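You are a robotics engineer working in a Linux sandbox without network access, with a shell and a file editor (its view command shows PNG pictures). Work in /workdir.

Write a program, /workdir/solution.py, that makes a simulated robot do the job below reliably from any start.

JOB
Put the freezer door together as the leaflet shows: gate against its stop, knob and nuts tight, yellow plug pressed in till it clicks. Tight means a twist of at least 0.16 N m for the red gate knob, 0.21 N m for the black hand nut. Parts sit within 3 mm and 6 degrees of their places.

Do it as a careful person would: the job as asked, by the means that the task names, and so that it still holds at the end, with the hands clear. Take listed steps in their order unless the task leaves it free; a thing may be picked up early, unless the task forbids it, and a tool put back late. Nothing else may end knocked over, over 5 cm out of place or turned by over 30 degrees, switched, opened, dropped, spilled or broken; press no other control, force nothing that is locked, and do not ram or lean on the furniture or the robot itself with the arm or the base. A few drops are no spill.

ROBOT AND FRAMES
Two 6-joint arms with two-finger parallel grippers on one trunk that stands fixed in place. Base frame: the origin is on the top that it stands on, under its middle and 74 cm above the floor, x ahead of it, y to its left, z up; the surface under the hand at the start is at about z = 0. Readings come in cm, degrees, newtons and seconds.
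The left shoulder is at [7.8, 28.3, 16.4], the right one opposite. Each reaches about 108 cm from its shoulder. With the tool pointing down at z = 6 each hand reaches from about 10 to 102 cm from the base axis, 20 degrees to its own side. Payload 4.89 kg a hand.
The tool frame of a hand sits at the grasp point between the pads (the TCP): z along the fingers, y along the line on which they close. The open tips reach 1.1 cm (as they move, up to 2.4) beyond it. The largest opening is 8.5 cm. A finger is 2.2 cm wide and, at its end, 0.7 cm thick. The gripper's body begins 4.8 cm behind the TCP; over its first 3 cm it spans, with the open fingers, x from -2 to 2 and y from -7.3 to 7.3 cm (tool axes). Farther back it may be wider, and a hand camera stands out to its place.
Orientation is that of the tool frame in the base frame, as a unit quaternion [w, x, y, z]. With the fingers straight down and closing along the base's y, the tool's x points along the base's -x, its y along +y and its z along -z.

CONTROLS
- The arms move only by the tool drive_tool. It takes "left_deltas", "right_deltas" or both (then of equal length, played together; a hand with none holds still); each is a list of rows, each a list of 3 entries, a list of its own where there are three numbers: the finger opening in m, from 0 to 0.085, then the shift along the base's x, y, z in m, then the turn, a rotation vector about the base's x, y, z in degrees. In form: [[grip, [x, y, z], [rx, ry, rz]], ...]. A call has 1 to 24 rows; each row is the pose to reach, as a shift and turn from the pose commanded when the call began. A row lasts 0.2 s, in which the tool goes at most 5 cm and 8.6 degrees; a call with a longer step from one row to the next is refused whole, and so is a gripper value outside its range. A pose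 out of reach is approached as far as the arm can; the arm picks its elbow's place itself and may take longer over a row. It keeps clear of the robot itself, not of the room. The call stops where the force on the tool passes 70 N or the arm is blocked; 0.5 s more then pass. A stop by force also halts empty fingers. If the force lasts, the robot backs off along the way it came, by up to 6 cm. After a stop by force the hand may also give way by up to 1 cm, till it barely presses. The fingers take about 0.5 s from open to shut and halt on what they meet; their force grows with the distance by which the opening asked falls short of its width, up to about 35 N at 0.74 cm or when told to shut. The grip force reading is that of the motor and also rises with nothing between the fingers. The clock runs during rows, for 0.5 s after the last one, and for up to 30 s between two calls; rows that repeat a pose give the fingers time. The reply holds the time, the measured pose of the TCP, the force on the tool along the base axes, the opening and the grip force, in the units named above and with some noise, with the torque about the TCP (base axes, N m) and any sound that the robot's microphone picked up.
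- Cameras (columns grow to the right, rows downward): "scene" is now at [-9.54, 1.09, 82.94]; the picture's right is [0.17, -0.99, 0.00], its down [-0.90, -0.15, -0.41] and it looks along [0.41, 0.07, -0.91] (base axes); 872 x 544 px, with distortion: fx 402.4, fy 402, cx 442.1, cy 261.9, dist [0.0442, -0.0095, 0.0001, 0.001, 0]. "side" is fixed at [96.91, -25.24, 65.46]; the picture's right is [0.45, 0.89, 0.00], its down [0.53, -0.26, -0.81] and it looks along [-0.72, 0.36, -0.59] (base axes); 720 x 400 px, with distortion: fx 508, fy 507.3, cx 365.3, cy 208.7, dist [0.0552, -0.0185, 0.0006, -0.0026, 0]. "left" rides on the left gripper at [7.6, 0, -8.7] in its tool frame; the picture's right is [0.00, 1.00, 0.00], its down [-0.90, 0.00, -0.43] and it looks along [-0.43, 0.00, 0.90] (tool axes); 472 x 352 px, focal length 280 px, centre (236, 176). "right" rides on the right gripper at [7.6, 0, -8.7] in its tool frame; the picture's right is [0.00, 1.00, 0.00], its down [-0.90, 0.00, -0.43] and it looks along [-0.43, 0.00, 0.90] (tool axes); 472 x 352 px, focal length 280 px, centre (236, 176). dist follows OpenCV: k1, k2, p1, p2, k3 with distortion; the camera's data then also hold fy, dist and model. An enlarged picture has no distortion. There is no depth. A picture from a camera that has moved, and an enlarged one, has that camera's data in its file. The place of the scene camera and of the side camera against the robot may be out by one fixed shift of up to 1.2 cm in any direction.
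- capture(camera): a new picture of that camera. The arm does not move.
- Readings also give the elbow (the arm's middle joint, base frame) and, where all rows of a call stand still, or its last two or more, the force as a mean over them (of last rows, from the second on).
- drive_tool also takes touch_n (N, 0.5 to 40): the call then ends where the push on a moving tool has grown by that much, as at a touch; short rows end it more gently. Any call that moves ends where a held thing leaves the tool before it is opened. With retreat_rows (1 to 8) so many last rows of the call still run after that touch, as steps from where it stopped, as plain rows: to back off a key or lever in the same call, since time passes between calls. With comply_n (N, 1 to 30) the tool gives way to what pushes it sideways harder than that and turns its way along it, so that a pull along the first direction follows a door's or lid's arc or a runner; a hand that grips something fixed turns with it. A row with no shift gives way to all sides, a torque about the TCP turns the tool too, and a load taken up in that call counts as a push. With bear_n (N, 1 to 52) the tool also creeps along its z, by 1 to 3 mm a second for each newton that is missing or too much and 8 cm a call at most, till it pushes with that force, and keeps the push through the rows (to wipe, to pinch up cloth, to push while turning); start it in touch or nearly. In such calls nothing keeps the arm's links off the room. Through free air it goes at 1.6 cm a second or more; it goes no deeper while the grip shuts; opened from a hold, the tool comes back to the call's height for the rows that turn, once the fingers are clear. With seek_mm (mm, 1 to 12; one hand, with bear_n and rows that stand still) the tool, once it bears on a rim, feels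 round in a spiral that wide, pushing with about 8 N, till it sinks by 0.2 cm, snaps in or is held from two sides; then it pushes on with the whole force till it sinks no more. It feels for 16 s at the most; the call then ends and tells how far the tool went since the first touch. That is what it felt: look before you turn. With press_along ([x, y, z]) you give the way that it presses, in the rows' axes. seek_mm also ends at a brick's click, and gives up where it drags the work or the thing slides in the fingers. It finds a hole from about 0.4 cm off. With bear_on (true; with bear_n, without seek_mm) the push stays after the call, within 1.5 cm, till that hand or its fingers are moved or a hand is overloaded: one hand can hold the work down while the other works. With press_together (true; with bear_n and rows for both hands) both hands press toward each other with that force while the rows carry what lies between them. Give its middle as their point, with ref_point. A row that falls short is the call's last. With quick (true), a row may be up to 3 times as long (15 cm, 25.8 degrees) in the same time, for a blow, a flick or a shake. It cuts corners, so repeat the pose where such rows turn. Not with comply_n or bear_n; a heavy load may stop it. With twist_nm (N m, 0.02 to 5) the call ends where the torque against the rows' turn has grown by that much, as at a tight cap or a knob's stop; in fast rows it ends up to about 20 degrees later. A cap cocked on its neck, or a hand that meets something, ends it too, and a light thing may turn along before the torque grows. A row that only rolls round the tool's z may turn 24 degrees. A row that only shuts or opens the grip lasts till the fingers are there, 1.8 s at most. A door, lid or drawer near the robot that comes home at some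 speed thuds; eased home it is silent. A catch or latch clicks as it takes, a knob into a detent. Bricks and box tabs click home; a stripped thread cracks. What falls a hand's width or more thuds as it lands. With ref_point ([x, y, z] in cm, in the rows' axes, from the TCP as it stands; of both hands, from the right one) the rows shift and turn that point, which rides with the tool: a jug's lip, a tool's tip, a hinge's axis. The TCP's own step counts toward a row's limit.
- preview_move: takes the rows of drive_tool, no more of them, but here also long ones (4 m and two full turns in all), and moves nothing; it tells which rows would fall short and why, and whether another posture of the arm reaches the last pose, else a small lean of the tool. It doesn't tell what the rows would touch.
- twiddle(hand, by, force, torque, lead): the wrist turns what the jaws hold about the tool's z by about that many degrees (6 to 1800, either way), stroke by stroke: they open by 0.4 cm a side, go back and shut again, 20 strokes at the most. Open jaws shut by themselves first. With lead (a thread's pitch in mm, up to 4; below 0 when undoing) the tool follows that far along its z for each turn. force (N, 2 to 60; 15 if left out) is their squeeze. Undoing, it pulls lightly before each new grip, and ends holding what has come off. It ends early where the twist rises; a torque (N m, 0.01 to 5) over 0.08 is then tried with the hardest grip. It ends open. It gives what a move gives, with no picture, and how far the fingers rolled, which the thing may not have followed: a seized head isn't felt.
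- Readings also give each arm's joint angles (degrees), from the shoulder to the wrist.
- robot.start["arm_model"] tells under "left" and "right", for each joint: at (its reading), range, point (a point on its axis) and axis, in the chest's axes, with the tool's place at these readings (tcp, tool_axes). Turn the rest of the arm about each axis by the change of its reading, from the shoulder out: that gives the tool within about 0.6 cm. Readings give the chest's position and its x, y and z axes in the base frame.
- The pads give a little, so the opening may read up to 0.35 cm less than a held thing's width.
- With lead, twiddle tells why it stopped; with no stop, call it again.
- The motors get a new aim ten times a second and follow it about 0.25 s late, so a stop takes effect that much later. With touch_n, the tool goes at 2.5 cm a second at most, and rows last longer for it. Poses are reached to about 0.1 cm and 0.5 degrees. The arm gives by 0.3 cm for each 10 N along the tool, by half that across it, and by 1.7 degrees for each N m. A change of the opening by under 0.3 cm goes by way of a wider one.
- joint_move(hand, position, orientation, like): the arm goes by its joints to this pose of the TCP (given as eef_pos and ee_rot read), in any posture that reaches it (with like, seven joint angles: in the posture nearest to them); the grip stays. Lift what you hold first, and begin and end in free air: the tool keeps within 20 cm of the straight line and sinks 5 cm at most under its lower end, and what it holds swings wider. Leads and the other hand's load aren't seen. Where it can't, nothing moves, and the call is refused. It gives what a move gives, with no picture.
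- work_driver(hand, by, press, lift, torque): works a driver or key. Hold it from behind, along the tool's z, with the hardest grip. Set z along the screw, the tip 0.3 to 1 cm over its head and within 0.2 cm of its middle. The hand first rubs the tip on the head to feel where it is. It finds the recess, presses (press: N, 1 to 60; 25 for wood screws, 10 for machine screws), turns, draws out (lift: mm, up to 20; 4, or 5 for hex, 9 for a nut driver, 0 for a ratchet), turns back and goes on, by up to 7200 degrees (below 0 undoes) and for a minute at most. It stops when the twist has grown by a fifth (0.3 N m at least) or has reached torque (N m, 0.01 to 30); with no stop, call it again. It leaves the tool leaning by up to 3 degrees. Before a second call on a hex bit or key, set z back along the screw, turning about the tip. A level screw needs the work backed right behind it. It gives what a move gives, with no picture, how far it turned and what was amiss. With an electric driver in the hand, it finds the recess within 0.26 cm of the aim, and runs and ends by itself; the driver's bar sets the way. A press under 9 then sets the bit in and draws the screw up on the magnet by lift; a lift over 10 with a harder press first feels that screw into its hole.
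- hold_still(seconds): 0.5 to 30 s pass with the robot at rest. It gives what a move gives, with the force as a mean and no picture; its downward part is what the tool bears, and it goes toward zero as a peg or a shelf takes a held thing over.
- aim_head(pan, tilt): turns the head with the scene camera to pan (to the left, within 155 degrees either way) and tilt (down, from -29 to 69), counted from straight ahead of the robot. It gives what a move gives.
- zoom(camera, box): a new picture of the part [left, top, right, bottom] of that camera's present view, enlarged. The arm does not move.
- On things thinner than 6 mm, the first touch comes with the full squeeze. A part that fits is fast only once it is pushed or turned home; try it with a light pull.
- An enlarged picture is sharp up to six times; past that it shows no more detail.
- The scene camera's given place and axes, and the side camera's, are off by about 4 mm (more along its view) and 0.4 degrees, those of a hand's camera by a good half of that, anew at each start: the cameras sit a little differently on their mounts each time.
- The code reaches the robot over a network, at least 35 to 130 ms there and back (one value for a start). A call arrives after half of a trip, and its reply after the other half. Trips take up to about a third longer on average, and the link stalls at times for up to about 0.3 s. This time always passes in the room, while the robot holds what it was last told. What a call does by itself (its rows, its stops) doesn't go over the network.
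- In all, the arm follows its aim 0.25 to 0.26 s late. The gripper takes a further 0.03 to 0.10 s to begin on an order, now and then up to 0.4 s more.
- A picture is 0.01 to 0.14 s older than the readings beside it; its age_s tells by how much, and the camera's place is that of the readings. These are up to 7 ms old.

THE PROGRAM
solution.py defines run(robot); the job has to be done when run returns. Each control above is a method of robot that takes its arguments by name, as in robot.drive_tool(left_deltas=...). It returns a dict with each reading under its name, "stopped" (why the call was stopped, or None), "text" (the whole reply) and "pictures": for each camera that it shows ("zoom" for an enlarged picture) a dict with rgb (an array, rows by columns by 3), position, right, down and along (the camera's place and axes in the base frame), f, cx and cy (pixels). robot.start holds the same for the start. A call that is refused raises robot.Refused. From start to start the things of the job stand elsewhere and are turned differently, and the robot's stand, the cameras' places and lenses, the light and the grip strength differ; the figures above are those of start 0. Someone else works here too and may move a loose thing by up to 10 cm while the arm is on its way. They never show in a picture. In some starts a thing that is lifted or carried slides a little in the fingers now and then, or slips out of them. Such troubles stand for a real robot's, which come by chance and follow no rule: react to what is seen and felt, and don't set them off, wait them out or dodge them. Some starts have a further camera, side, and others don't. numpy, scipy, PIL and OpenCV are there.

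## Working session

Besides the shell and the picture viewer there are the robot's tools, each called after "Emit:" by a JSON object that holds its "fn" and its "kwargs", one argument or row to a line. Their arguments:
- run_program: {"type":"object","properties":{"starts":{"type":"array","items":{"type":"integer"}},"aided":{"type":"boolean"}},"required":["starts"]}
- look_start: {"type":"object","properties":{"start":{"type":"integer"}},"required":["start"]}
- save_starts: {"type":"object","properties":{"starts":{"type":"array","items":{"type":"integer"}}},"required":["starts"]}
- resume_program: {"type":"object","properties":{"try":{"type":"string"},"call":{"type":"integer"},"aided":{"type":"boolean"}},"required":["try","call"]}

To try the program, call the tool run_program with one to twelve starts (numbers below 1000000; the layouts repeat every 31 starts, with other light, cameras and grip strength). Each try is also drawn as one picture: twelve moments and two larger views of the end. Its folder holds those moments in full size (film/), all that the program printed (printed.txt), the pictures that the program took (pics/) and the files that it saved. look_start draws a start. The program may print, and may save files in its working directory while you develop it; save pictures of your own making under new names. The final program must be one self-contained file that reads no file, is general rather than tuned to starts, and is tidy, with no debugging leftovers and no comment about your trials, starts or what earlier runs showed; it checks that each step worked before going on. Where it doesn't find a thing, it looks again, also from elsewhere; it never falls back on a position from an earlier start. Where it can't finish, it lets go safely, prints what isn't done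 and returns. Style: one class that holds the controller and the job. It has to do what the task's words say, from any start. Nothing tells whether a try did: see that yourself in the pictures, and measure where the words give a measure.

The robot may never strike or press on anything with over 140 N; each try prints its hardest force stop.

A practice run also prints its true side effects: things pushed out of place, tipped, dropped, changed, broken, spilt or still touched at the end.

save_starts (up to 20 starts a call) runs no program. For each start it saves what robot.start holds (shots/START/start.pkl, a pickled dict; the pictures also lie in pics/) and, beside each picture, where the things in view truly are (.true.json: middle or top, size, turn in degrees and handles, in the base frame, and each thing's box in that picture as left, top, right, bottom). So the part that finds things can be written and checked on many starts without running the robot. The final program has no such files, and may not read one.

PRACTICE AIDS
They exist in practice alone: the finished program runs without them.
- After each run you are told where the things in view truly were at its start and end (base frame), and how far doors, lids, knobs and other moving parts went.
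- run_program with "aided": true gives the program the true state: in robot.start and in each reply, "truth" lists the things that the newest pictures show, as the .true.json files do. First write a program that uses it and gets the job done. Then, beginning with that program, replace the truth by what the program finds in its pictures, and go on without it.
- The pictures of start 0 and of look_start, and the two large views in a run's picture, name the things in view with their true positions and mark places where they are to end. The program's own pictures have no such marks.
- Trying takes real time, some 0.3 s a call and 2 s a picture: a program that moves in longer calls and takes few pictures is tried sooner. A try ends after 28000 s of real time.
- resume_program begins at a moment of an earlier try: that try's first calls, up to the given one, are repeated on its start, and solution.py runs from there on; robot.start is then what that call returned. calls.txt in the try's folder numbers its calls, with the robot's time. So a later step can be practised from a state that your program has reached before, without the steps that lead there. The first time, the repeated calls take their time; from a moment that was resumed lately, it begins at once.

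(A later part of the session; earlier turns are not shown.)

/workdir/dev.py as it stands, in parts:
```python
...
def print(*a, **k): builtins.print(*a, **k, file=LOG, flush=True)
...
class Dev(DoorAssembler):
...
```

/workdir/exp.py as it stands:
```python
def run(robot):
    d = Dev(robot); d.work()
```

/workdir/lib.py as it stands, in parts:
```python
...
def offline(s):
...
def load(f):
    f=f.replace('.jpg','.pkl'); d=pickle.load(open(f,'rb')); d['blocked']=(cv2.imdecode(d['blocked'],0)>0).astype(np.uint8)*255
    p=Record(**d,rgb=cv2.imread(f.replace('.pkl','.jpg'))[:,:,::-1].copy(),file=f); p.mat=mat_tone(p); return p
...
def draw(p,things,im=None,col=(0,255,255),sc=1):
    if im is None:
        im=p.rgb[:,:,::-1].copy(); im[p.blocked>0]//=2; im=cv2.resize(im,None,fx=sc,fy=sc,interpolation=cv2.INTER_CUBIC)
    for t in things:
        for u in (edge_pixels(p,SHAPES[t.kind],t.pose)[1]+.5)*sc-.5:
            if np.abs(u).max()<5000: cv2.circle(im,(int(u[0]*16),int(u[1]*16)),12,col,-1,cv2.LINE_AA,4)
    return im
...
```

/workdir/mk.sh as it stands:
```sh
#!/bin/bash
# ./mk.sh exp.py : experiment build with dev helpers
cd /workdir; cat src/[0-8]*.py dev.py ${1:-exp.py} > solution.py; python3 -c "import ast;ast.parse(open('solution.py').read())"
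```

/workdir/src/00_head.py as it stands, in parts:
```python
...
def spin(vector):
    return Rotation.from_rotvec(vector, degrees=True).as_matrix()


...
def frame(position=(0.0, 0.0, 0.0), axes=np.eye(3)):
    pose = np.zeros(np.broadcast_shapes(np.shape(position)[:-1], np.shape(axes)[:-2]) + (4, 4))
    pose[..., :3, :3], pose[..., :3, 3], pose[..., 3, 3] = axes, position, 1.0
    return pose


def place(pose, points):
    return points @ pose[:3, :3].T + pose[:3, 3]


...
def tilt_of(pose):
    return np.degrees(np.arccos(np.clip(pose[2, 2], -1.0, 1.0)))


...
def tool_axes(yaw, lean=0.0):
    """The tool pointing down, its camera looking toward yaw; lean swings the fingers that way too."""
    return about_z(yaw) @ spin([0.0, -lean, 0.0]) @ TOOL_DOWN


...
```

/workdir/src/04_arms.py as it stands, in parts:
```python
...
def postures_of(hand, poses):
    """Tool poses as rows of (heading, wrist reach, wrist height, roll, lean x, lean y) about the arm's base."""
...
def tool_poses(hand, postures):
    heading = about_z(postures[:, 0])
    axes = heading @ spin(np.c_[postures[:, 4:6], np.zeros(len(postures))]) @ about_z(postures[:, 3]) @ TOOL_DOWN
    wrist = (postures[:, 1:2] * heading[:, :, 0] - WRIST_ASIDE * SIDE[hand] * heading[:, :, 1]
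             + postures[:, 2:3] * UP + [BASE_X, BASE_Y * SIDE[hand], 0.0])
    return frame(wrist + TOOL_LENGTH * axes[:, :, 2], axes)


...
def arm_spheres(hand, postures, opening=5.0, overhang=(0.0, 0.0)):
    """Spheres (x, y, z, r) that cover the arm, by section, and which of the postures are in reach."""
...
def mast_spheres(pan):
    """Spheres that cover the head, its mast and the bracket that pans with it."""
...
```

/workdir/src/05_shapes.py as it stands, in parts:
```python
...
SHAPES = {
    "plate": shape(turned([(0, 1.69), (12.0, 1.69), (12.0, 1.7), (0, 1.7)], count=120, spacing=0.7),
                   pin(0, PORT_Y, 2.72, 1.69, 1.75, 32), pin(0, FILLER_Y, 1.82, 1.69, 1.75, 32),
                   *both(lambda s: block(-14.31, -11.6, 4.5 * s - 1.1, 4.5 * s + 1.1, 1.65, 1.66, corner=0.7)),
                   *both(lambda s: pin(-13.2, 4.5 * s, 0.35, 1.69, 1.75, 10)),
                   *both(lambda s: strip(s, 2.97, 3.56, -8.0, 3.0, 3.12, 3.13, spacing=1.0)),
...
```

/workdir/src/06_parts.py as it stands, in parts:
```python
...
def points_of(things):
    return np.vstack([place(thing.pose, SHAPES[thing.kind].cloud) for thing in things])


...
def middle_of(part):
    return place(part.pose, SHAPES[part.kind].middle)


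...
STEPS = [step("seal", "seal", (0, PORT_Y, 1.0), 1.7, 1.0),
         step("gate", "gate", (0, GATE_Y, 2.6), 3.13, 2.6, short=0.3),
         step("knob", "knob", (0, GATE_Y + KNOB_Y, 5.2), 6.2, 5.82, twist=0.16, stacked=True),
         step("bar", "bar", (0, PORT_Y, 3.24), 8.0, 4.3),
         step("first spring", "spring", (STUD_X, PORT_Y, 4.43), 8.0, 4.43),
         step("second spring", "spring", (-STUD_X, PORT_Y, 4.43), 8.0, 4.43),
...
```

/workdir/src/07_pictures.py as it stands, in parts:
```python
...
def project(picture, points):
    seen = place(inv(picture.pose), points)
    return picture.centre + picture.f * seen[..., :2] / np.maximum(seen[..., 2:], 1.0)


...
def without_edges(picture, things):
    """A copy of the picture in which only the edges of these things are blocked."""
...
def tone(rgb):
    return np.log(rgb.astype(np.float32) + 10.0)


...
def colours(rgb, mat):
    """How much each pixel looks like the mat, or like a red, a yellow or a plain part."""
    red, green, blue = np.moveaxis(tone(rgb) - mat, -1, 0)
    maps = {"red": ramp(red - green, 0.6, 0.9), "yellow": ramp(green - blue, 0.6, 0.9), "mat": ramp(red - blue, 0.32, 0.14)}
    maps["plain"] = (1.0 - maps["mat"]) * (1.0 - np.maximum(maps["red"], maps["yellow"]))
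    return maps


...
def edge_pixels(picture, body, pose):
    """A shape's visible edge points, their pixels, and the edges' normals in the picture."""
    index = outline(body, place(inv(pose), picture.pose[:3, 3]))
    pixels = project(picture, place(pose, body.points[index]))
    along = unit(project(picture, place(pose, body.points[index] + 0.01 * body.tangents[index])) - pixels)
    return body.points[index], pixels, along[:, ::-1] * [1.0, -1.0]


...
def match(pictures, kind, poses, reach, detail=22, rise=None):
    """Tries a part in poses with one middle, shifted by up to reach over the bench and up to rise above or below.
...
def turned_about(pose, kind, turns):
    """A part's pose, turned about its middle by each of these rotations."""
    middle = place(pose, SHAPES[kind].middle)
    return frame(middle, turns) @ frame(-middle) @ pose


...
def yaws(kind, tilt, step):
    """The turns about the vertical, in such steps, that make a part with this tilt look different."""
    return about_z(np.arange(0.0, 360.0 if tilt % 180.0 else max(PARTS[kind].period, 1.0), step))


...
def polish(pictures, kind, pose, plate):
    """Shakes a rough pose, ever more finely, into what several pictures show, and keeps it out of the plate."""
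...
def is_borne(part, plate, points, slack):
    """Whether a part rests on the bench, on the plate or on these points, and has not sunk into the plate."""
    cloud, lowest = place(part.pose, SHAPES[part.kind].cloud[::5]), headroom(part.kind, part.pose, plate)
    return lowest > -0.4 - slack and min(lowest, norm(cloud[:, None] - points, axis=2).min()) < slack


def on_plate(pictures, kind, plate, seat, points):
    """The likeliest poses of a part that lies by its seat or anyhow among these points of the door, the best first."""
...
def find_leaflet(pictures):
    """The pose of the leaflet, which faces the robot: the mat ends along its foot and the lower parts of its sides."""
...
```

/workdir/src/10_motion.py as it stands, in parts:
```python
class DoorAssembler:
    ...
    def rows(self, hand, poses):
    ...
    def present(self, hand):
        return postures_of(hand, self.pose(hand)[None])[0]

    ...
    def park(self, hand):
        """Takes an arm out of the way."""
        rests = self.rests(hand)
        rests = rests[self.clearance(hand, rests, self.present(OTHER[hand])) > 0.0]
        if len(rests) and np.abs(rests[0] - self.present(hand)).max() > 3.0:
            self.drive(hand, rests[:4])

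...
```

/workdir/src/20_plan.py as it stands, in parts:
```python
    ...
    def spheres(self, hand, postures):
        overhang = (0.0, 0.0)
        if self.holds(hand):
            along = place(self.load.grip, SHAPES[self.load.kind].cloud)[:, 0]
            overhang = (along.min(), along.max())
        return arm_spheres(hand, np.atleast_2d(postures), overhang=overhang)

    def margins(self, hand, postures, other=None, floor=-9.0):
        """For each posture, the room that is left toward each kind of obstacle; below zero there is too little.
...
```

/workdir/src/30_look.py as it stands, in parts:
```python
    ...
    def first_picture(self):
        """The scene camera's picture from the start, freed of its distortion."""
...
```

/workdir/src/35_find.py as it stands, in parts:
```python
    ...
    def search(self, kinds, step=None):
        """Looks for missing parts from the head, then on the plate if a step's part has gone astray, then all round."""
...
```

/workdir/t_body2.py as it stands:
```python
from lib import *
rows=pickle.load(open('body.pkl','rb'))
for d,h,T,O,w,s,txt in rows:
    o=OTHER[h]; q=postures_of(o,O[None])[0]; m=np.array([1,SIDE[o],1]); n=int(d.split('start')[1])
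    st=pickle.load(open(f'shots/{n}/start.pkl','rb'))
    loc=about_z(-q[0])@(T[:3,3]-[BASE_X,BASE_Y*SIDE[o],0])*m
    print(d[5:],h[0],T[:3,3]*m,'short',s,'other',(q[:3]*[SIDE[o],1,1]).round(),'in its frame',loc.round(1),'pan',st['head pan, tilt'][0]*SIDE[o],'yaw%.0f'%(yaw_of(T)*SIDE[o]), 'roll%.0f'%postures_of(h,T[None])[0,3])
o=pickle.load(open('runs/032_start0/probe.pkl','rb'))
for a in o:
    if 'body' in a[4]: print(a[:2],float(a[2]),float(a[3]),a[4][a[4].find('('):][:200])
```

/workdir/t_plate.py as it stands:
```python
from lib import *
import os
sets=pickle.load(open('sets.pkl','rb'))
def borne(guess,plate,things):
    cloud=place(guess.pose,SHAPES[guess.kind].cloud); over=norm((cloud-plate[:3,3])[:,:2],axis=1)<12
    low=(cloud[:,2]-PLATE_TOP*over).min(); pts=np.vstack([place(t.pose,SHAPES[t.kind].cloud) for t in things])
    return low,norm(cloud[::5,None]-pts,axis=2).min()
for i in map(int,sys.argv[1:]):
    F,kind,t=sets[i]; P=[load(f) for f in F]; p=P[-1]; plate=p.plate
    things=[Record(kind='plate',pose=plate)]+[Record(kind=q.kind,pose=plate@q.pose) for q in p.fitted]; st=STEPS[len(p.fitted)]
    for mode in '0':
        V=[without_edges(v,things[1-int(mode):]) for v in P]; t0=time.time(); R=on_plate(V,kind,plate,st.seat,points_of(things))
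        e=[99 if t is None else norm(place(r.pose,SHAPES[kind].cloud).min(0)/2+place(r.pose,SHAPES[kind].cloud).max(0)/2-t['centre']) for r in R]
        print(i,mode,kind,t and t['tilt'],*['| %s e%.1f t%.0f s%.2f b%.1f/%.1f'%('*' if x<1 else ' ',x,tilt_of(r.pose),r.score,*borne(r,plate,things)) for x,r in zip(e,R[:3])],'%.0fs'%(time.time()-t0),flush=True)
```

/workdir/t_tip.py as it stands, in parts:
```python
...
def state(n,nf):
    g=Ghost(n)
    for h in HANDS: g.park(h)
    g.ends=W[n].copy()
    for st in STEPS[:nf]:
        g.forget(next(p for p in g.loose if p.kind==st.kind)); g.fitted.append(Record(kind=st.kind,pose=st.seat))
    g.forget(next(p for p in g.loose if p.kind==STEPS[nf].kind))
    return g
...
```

```bash
cd /workdir && cat > t_x.py <<'EOF'
from lib import *
import re
j=offline(4); j.ends=np.array([-70.,70])
M=mast_spheres(j.state["head pan, tilt"][0]); print(j.state["head pan, tilt"])
for h,p,yaw in (('left',[22.8,50.7,26],120),('left',[21.5,50.47,26],120),('right',[22.8,-50.7,26],-120),('left',[25,50.47,26],120)):
    q=postures_of(h,frame(p,tool_axes(yaw))[None]); arm=j.spheres(h,q)[0]
    for a in arm:
        g=norm(arm[a][0,:,None,:3]-M[0,:,:3],axis=2)-arm[a][0,:,None,3]-M[0,:,3]; i,k=np.unravel_index(g.argmin(),g.shape)
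        if g.min()<10: print(h,p,a,'%.1f'%g.min(),arm[a][0,i],M[0,k])
for n in (3,4,9): print(n,offline(n).state["head pan, tilt"])
EOF
./py t_x.py; ./py t_body2.py | cut -c1-200 | head -30; grep -h "meet the robot" runs/03[15]*/log.txt | grep BALK | cut -c1-110 | sort | uniq -c | sort -rn | head -20; ./py t_plate.py 26 37 29
```

```text
[3.8, 65.3]
left [22.8, 50.7, 26] upper arm 7.6 [ 8.7   4.73 40.9   5.1 ] [-5.28 -0.35 40.    2.2 ]
left [22.8, 50.7, 26] forearm 1.3 [-1.88  8.07 40.9   5.6 ] [-5.28 -0.35 40.    2.2 ]
left [21.5, 50.47, 26] forearm 1.3 [ 1.15  6.19 38.93  5.6 ] [-4.61 -0.31 36.2   2.2 ]
right [22.8, -50.7, 26] upper arm 7.4 [ 8.7  -4.73 40.9   5.1 ] [-5.28 -0.35 40.    2.2 ]
right [22.8, -50.7, 26] forearm 0.7 [-1.88 -8.07 40.9   5.6 ] [-5.28 -0.35 40.    2.2 ]
left [25, 50.47, 26] upper arm 4.9 [ 4.14  6.54 43.53  5.1 ] [-5.28 -0.35 40.    2.2 ]
left [25, 50.47, 26] forearm 2.9 [-2.25  9.64 43.53  5.6 ] [-5.95 -0.4  43.8   2.2 ]
3 [2.6, 63.2]
4 [3.8, 65.3]
9 [-14.3, 65.4]
028_start18 l [ 7.11 27.93  4.81] short 2.2 other [-60.  28.  92.] in its frame [12.7 -6.1  4.8] pan -24.3 yaw-67 roll145
028_start18 r [14.86 30.03  5.04] short 1.9 other [-52.  49.  49.] in its frame [14.9 -0.3  5. ] pan 24.3 yaw60 roll-12
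028_start7 r [ 3.95 28.09  5.09] short 1.1 other [-60.  28.  92.] in its frame [11.  -8.7  5.1] pan 13.7 yaw167 roll86
031_start13 l [ 9.66 28.26  3.36] short 0.4 other [-80.  28.  92.] in its frame [14.2  1.2  3.4] pan 12.5 yaw58 roll18
031_start13 l [18.95 46.5   9.51] short 5.5 other [-60.  28.  92.] in its frame [ 2.6 13.5  9.5] pan 12.5 yaw119 roll-53
031_start13 l [19.2  46.73  8.41] short 4.4 other [-60.  28.  92.] in its frame [ 2.5 13.8  8.4] pan 12.5 yaw149 roll-85
031_start13 l [19.28 46.7   8.51] short 4.5 other [-60.  28.  92.] in its frame [ 2.6 13.8  8.5] pan 12.5 yaw-31 roll95
031_start18 r [14.93 29.96  4.64] short 1.5 other [-90.  28.  92.] in its frame [12.1  8.9  4.6] pan 24.3 yaw-0 roll-72
031_start18 r [14.88 29.94  4.74] short 1.6 other [-90.  28.  92.] in its frame [12.1  8.9  4.7] pan 24.3 yaw180 roll107
031_start18 l [ 7.09 27.93  4.71] short 2.1 other [-70.  16.  96.] in its frame [13.6 -3.9  4.7] pan -24.3 yaw148 roll-70
031_start18 l [ 7.09 27.95  5.01] short 2.4 other [-110.   28.   92.] in its frame [12.8  5.8  5. ] pan -24.3 yaw-33 roll110
031_start2 r [ 3.61 26.82  4.86] short 1.9 other [60. 16. 96.] in its frame [-14.4  -5.5   4.9] pan 18.2 yaw14 roll-67
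031_start2 r [ 3.62 26.77  4.66] short 1.7 other [70. 16. 96.] in its frame [-15.1  -3.1   4.7] pan 18.2 yaw-166 roll113
(0.0, 90.0) 0.0 10.0 (row 7: the arm would meet the robot's body; short by 1.0 cm and 0.0 degrees; no clear posture reaches the last pose from here; it does with the tool turned by [-21.0, -21.0, 0.0]
(0.0, 90.0) 0.0 13.0 (row 7: the arm would meet the robot's body; short by 1.2 cm and 0.0 degrees; no clear posture reaches the last pose from here; it does with the tool turned by [0.0, 15.0, 0.0] de
(0.0, 90.0) 3.0 10.0 (row 15: the arm would meet the robot's body; short by 1.3 cm and 0.0 degrees; no clear posture reaches the last pose from here; it does with the tool turned by [-11.0, 11.0, 0.0]
(0.0, 90.0) 3.0 13.0 (row 14: the arm would meet the robot's body; short by 0.8 cm and 0.0 degrees; no clear posture reaches the last pose from here; it does with the tool turned by [0.0, 15.0, 0.0] d
(0.0, 90.0) 21.0 34.0 (row 17: the arm would meet the robot's body; short by 0.5 cm and 0.0 degrees; no clear posture reaches the last pose from here; it does with the tool turned by [-11.0, 11.0, 0.0
(0.0, 0.0) 0.0 10.0 (row 7: the arm would meet the robot's body; short by 1.4 cm and 0.0 degrees; no clear posture reaches the last pose from here)
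(0.0, 0.0) 3.0 10.0 (row 15: the arm would meet the robot's body; short by 1.4 cm and 0.0 degrees; no clear posture reaches the last pose from here)
(90.0, 90.0) 0.0 10.0 (row 7: the arm would meet the robot's body; short by 0.8 cm and 0.0 degrees; no clear posture reaches the last pose from here; it does with the tool turned by [-21.0, -21.0, 0.0
(90.0, 90.0) 0.0 13.0 (row 7: the arm would meet the robot's body; short by 1.1 cm and 0.0 degrees; no clear posture reaches the last pose from here; it does with the tool turned by [-15.0, 0.0, 0.0] 
(90.0, 90.0) 0.0 16.0 (row 9: the arm would meet the robot's body; short by 0.3 cm and 0.0 degrees; no clear posture reaches the last pose from here; it does with the tool turned by [-11.0, -11.0, 0.0
(90.0, 90.0) 3.0 10.0 (row 15: the arm would meet the robot's body; short by 1.0 cm and 0.0 degrees; no clear posture reaches the last pose from here; it does with the tool turned by [-15.0, 0.0, 0.0]
(90.0, 90.0) 3.0 13.0 (row 14: the arm would meet the robot's body; short by 0.5 cm and 0.0 degrees; no clear posture reaches the last pose from here; it does with the tool turned by [-15.0, 0.0, 0.0]
(90.0, 90.0) 3.0 16.0 (row 18: the arm would meet the robot's body; short by 1.0 cm and 0.0 degrees; no clear posture reaches the last pose from here; it does with the tool turned by [-11.0, -11.0, 0.
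      1    BALK the right arm falls short [ 21.5  -50.47  26.  ] at [ 22.85 -50.76  25.81] [-0.2  1.  -0.1] right hand
      1    BALK the right arm falls short [ 21.5  -50.47  26.  ] at [ 22.81 -50.74  26.09] [-0.8 -0.2  0. ] right hand
      1    BALK the right arm falls short [ 21.5  -50.47  26.  ] at [ 22.78 -50.66  26.  ] [-0.8 -1.  -0.4] right hand
      1    BALK the right arm falls short [ 21.5  -50.47  26.  ] at [ 22.77 -50.8   25.85] [ 0.9 -0.1  0.8] right hand
      1    BALK the right arm falls short [ 21.5  -50.47  26.  ] at [ 22.68 -50.69  25.9 ] [ 0.   0.2 -0.7] right hand
      1    BALK the right arm falls short [ 21.5  -50.47  26.  ] at [ 22.65 -50.67  25.84] [-0.7 -0.4  0. ] right hand
      1    BALK the right arm falls short [  8.4  -11.05  67.8 ] at [ 22.79 -50.66  26.  ] [ 0.5  0.8 -0.3] right hand
      1    BALK the right arm falls short [  8.4  -11.05  67.8 ] at [ 22.79 -50.66  26.  ] [ 0.3 -0.5 -0.1] right hand
      1    BALK the left arm falls short [21.5  50.47 26.  ] at [22.95 50.8  25.97] [ 0.  -0.2 -0.2] left hand out of 
      1    BALK the left arm falls short [21.5  50.47 26.  ] at [22.84 50.52 26.01] [ 0.8 -0.4  0.2] left hand out of 
      1    BALK the left arm falls short [21.5  50.47 26.  ] at [22.64 50.74 26.34] [-0.2 -0.5  0.9] left hand out of 
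      1    BALK the left arm falls short [21.5  50.47 26.  ] at [22.63 50.83 25.83] [-0.3 -0.3  0.5] left hand out of 
      1    BALK the left arm falls short [21.5  50.47 26.  ] at [22.55 50.74 25.98] [-1.   0.5 -0.1] left hand out of 
26 0 neck 90 |   e11.9 t58 s0.30 b-0.5/0.0 |   e5.1 t67 s0.29 b0.4/0.0 |   e8.1 t71 s0.27 b1.0/0.5 42s
37 0 spring None |   e99.0 t82 s0.44 b0.1/0.1 |   e99.0 t88 s0.41 b-0.2/0.1 |   e99.0 t73 s0.38 b0.5/0.1 29s
29 0 chute 66 |   e1.3 t87 s0.58 b-0.0/0.1 |   e12.8 t101 s0.38 b-0.5/0.1 |   e4.1 t98 s0.37 b-0.2/0.1 32s
```

```bash
cd /workdir && cat > exp_probe2.py <<'EOF'
def run(robot):
    j = Dev(robot); j.first = j.first_picture(); j.leaflet = find_leaflet([j.first]); j.park('right')
    h = 'left'
    for heading in (0, 30, 55, 65, 75, 85, 100):
        for z in (30, 50, 62):
            a, b = j.present(h), np.array([heading, 27., z, 0, 0, 0])
            Q = np.vstack([np.linspace(a, b, 7)[1:], [[heading, r, z, 0, 0, 0] for r in np.arange(26., 8.5, -1)]])
            t = robot.preview_move(left_deltas=j.rows(h, tool_poses(h, Q)))['text']
            m = re.search(r'fall short: row (\d+)', t)
            if m:
                q = Q[int(m.group(1)) - 1]; e = arm_spheres(h, q[None])[0]['forearm'][0]; u = arm_spheres(h, q[None])[0]['upper arm'][0]
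                print(heading, z, 'row', m.group(1), q[:3], 'axis gap %.1f %.1f' % ((norm(e[:, :2], axis=1) - e[:, 3]).min(), (norm(u[:, :2], axis=1) - u[:, 3]).min()), 'ez%.0f' % e[0, 2], j.margins(h, q)[0, :6], t[t.find('('):][:60])
            else: print(heading, z, 'ok', j.margins(h, Q[6:]).min(0)[:6])
EOF
./mk.sh exp_probe2.py
```

```text
(no output)
```

Emit:
{"fn": "run_program", "kwargs": {
  "starts": [9],
  "aided": true
}}

```text
start 9: the program ran to its end; ended at 7 s after 23 calls; force stops 0; side effects: none; picture: runs/036_start9/film.png
truly, at the start (base frame, cm): round steel door plate middle [30.0, -4.8, 4.0], turned -90.0 degrees; red port seal middle [9.4, -5.6, 0.8], turned -145.0 degrees; white slide gate middle [17.8, 17.2, 1.8], turned -65.0 degrees; pressure bar middle [23.7, -27.2, 0.6], turned 164.0 degrees; gate spring middle [40.5, -48.6, 1.0], turned 14.0 degrees; gate spring middle [23.8, -37.5, 1.0], turned 84.0 degrees; steel chute middle [33.3, 19.5, 2.5], turned -170.0 degrees; steel filler neck middle [46.9, -17.3, 2.4], turned -148.0 degrees; black hand nut middle [38.6, -35.6, 0.9], turned -66.0 degrees; black hand nut middle [32.2, -39.8, 0.9], turned 18.0 degrees; red gate knob middle [30.5, 12.5, 1.5], turned -89.0 degrees; yellow filler plug middle [38.5, -23.9, 1.4], turned -39.0 degrees; door leaflet middle [63.5, -6.5, 13.3], turned -90.0 degrees
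truly, at the end (base frame, cm): round steel door plate middle [30.0, -4.8, 4.0], turned -90.0 degrees; red port seal middle [9.4, -5.6, 0.8], turned -145.0 degrees; white slide gate middle [17.8, 17.2, 1.8], turned -65.0 degrees; pressure bar middle [23.7, -27.2, 0.6], turned 164.0 degrees; gate spring middle [40.5, -48.6, 1.0], turned 14.0 degrees; gate spring middle [23.8, -37.5, 1.0], turned 84.0 degrees; steel chute middle [33.3, 19.5, 2.5], turned -170.0 degrees; steel filler neck middle [46.9, -17.3, 2.4], turned -148.0 degrees; black hand nut middle [38.6, -35.6, 0.9], turned -66.0 degrees; black hand nut middle [32.2, -39.8, 0.9], turned 18.0 degrees; red gate knob middle [30.5, 12.5, 1.5], turned -89.0 degrees; yellow filler plug middle [38.5, -23.9, 1.4], turned -39.0 degrees; door leaflet middle [63.5, -6.5, 13.3], turned -90.0 degrees
```

```bash
cd /workdir && cat runs/036_start9/log.txt | cut -c1-220
```

```text
0 30 row 15 [ 0. 18. 30.] axis gap 27.9 23.1 ez50 [-0.25  0.05 13.75  9.45 57.11 17.89] (row 15: the arm would meet the robot's body; short by 0.5 c
0 50 ok [ 2.24 15.6   4.36  9.45 59.57 17.89]
0 62 ok [12.24 22.48 13.97  9.45 64.49 17.89]
30 30 row 15 [30. 18. 30.] axis gap 13.1 14.5 ez50 [-0.25  0.05 13.75  9.45 69.39  6.26] (row 15: the arm would meet the robot's body; short by 0.7 c
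30 50 ok [ 2.24 15.6   4.36  9.45 66.9   5.51]
30 62 ok [12.24 22.48 13.97  9.45 71.39  5.51]
55 30 row 15 [55. 18. 30.] axis gap 7.6 8.4 ez50 [-0.25  0.05 13.75  9.45 79.44  6.5 ] (row 15: the arm would meet the robot's body; short by 0.7 c
55 50 ok [ 2.24 15.6   4.36  9.45 74.52 -6.77]
55 62 ok [12.24 22.48 13.97  9.45 78.64 -3.04]
65 30 row 15 [65. 18. 30.] axis gap 9.6 10.1 ez50 [-0.25  0.05 13.75  9.45 83.01  8.01] (row 15: the arm would meet the robot's body; short by 0.8 c
65 50 row 20 [65. 13. 50.] axis gap 0.2 0.7 ez40 [ 5.4  15.63  7.62  9.45 81.32 -2.01] (row 20: the arm would meet the robot's body; short by 0.5 c
65 62 ok [12.24 22.48 13.97  9.45 81.55 -1.23]
75 30 row 15 [75. 18. 30.] axis gap 11.1 13.7 ez50 [-0.25  0.05 13.75  9.45 86.21  8.9 ] (row 15: the arm would meet the robot's body; short by 0.6 c
75 50 row 21 [75. 12. 50.] axis gap 1.0 5.7 ez39 [ 4.58 15.6   6.77  9.45 83.35 -1.5 ] (row 21: the arm would meet the robot's body; short by 0.6 c
75 62 ok [12.24 22.48 13.97  9.45 84.33 -0.13]
85 30 row 15 [85. 18. 30.] axis gap 12.0 18.3 ez50 [-0.25  0.05 13.75  9.45 88.65 11.22] (row 15: the arm would meet the robot's body; short by 0.8 c
85 50 ok [ 2.24 15.6   4.36  9.45 82.81  1.55]
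85 62 ok [12.24 22.48 13.97  9.45 86.59  3.97]
100 30 row 15 [100.  18.  30.] axis gap 16.2 25.7 ez50 [-0.25  0.05 13.75  9.45 90.74 16.52] (row 15: the arm would meet the robot's body; short by 0.7 c
100 50 ok [ 2.24 15.6   4.36  9.45 85.11 10.92]
100 62 ok [12.24 22.48 13.97  9.45 88.81 12.16]
```

```bash
cd /workdir && cat > t_x.py <<'EOF'
from lib import *
sets=pickle.load(open('sets.pkl','rb')); F,kind,t=sets[26]; P=[load(f) for f in F]; p=P[-1]; plate=p.plate; print(t)
things=[Record(kind='plate',pose=plate)]+[Record(kind=q.kind,pose=plate@q.pose) for q in p.fitted]
V=[without_edges(v,things[1:]) for v in P]
pose=frame(np.array(t['centre'])-SHAPES[kind].middle); turns=yaws(kind,90,12.)@spin([90,0,0])
for d in (12,20,28):
    r=match(V,kind,turned_about(pose,kind,turns),.5,d,.5); print(d,r.score,middle_of(r))
g=polish(V,kind,r.pose,plate); print(g.score,middle_of(g),tilt_of(g.pose),is_borne(g,plate,points_of(things),.5),is_borne(r,plate,points_of(things),2.))
ims=[]
for v,w in zip(V,P):
    u=project(v,np.array(t['centre'])).astype(int); a=draw(v,[g]); b=w.rgb[:,:,::-1]; y0,x0=max(u[1]-110,0),max(u[0]-110,0)
    ims.append(np.vstack([cv2.resize(x[y0:y0+220,x0:x0+220],(330,330)) for x in (b,a)]))
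cv2.imwrite('pics/x.png',np.hstack(ims))
EOF
./py t_x.py
```

```text
{'name': 'steel filler neck', 'centre': [22.9, 6.0, 6.5], 'size': [4.3, 4.3, 4.8], 'yaw': -93.0, 'tilt': 90, 'foot_top_z': [4.0, 9.1]}
12 0.31828832626342773 [22.63  6.54  5.96]
20 0.32051825523376465 [22.74  6.32  6.82]
28 0.3404085040092468 [22.9   6.23  7.19]
0.3031681180000305 [22.8   7.28  7.4 ] 97.76221261851545 False True
```

View /workdir/pics/x.png

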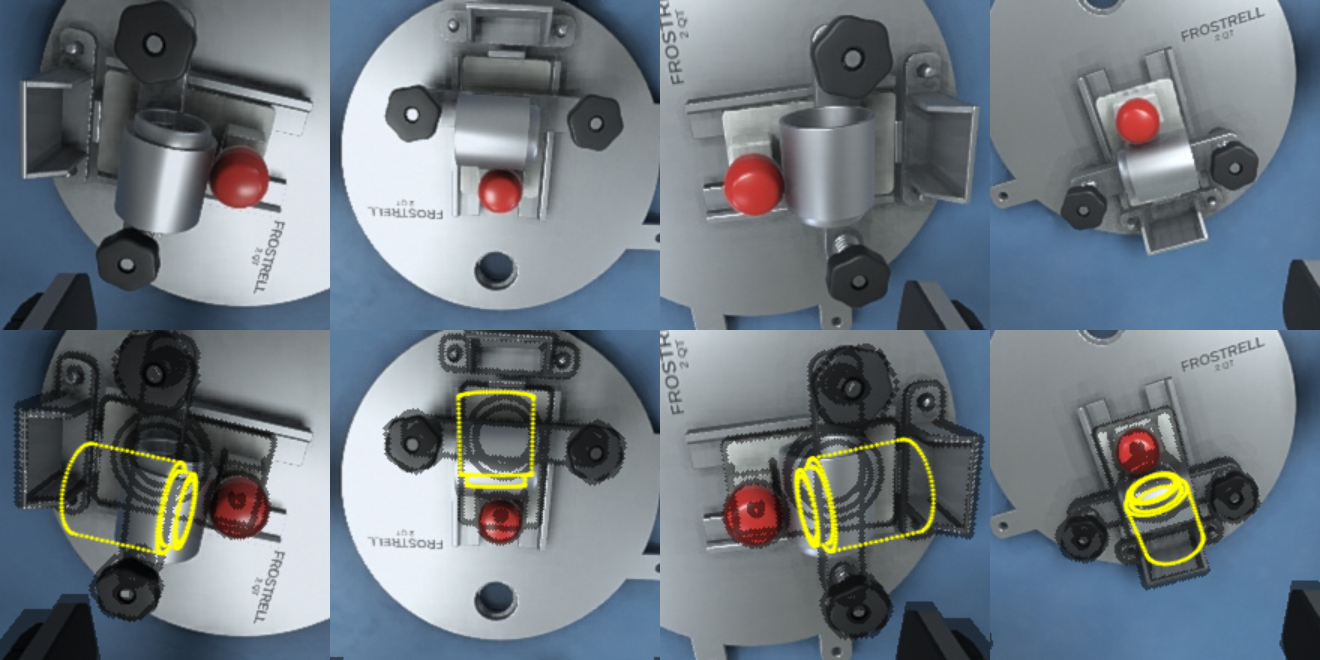

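```bash
cd /workdir && cat sub.py && cat > t_plate.py <<'EOF'
from lib import *
import lib
sets=pickle.load(open('sets.pkl','rb'))
def evidence2(picture, mat, colour):
    tones = cv2.GaussianBlur(tone(picture.rgb), (0, 0), 0.6)
    dx, dy = cv2.Sobel(tones, -1, 1, 0, scale=0.125), cv2.Sobel(tones, -1, 0, 1, scale=0.125)
    total = (dx * dx + dy * dy).sum(2) + 0.03 ** 2
    maps = [(((dx * np.cos(angle) + dy * np.sin(angle)) ** 2).sum(2) / total) ** 3 for angle in np.arange(8) * np.pi / 8]
    shades = colours(picture.rgb, mat)
    unseen = np.array([0.35] * 8 + [0.5, 0.7])[:, None, None]
    return np.where(picture.blocked > np.array([0] * 8 + [100] * 2)[:, None, None], unseen, maps + [shades[colour], shades["mat"]]).astype(np.float32)
lib.evidence=evidence2
def without_edges2(picture, things):
    edges = np.zeros_like(picture.blocked)
    for thing in things:
        for pixel in edge_pixels(picture, SHAPES[thing.kind], thing.pose)[1].round().astype(int).tolist():
            cv2.circle(edges, pixel, 2, 100, -1)
    return Record(**{**vars(picture), "blocked": np.maximum(picture.blocked, edges)})
for i in map(int,sys.argv[1:]):
    F,kind,t=sets[i]; P=[load(f) for f in F]; p=P[-1]; plate=p.plate
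    things=[Record(kind='plate',pose=plate)]+[Record(kind=q.kind,pose=plate@q.pose) for q in p.fitted]; st=STEPS[len(p.fitted)]
    for mode in '01':
        V=[without_edges(v,things[1:]) if mode=='0' else without_edges2(v,things[1+(len(things)>2):]) for v in P]; t0=time.time(); R=on_plate(V,kind,plate,st.seat,points_of(things))
        e=[99 if t is None else norm(place(r.pose,SHAPES[kind].cloud).min(0)/2+place(r.pose,SHAPES[kind].cloud).max(0)/2-t['centre']) for r in R]
        print(i,mode,kind,t and t['tilt'],*['| %s e%.1f t%.0f s%.2f'%('*' if x<1 else ' ',x,tilt_of(r.pose),r.score) for x,r in zip(e,R[:3])],'%.0fs'%(time.time()-t0),flush=True)
EOF
(./py t_plate.py 26 5 37 13 16 12 24 > g1.txt 2>&1 &); ./py t_plate.py 29 38 36 8 2 20 28 > g2.txt 2>&1; sleep 15; cat g1.txt g2.txt
```

```text
def sub(f,*pairs):
    s=open('/workdir/'+f).read()
    for a,b in zip(pairs[::2],pairs[1::2]):
        assert a in s,(f,a); s=s.replace(a,b)
    open('/workdir/'+f,'w').write(s)
26 0 neck 90 |   e7.6 t76 s0.35 |   e2.4 t75 s0.33 |   e11.9 t58 s0.30 38s
26 1 neck 90 | * e0.9 t88 s0.46 |   e5.5 t87 s0.40 |   e11.7 t7 s0.30 42s
5 0 neck 33 | * e0.2 t33 s0.47 |   e2.6 t63 s0.39 |   e7.2 t81 s0.32 44s
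5 1 neck 33 | * e0.3 t32 s0.57 |   e3.5 t95 s0.43 |   e7.7 t100 s0.35 49s
37 0 spring None |   e99.0 t82 s0.44 |   e99.0 t88 s0.41 |   e99.0 t73 s0.38 32s
37 1 spring None |   e99.0 t82 s0.44 |   e99.0 t88 s0.42 |   e99.0 t73 s0.38 32s
13 0 nut None |   e99.0 t83 s0.33 |   e99.0 t102 s0.32 |   e99.0 t91 s0.31 39s
13 1 nut None |   e99.0 t87 s0.35 |   e99.0 t73 s0.35 |   e99.0 t83 s0.33 34s
16 0 spring 90 | * e0.1 t89 s0.57 |   e9.9 t78 s0.48 |   e18.1 t67 s0.36 30s
16 1 spring 90 | * e0.1 t89 s0.59 |   e9.9 t78 s0.48 |   e11.4 t72 s0.37 31s
12 0 spring 0 | * e0.2 t4 s0.59 |   e14.5 t85 s0.48 |   e11.9 t85 s0.42 30s
12 1 spring 0 | * e0.2 t4 s0.59 |   e14.5 t85 s0.47 |   e11.8 t84 s0.42 31s
24 0 spring 0 | * e0.2 t2 s0.63 |   e4.3 t87 s0.38 |   e19.6 t75 s0.35 29s
29 0 chute 66 |   e1.3 t87 s0.59 |   e4.1 t77 s0.41 |   e12.8 t101 s0.38 25s
29 1 chute 66 | * e0.7 t67 s0.61 |   e3.8 t82 s0.45 |   e7.9 t8 s0.39 28s
38 0 nut 180 | * e0.5 t1 s0.47 |   e16.9 t60 s0.39 |   e8.8 t96 s0.36 35s
38 1 nut 180 | * e0.5 t1 s0.54 |   e8.3 t98 s0.40 |   e7.8 t85 s0.38 38s
36 0 nut 180 | * e0.1 t180 s0.66 |   e9.3 t85 s0.40 |   e13.4 t98 s0.40 40s
36 1 nut 180 | * e0.1 t180 s0.66 |   e8.6 t98 s0.44 |   e13.4 t98 s0.40 37s
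8 0 nut 38 | * e0.4 t39 s0.73 |   e12.2 t93 s0.41 |   e7.2 t79 s0.34 38s
8 1 nut 38 | * e0.4 t39 s0.74 |   e12.0 t84 s0.43 |   e12.8 t100 s0.35 39s
2 0 knob 0 | * e0.3 t12 s0.68 |   e7.9 t100 s0.20 |   e9.3 t98 s0.19 28s
2 1 knob 0 | * e0.3 t12 s0.68 |   e19.2 t97 s0.19 |   e9.5 t85 s0.18 27s
20 0 neck 0 | * e0.0 t1 s0.66 |   e17.0 t113 s0.31 |   e13.5 t86 s0.29 42s
20 1 neck 0 | * e0.0 t1 s0.66 |   e15.4 t92 s0.43 |   e11.1 t76 s0.34 44s
28 0 chute 96 | * e1.0 t95 s0.63 |   e3.6 t84 s0.43 |   e9.7 t85 s0.40 26s
28 1 chute 96 | * e1.0 t95 s0.63 |   e3.6 t84 s0.43 |   e11.1 t85 s0.38 26s
```

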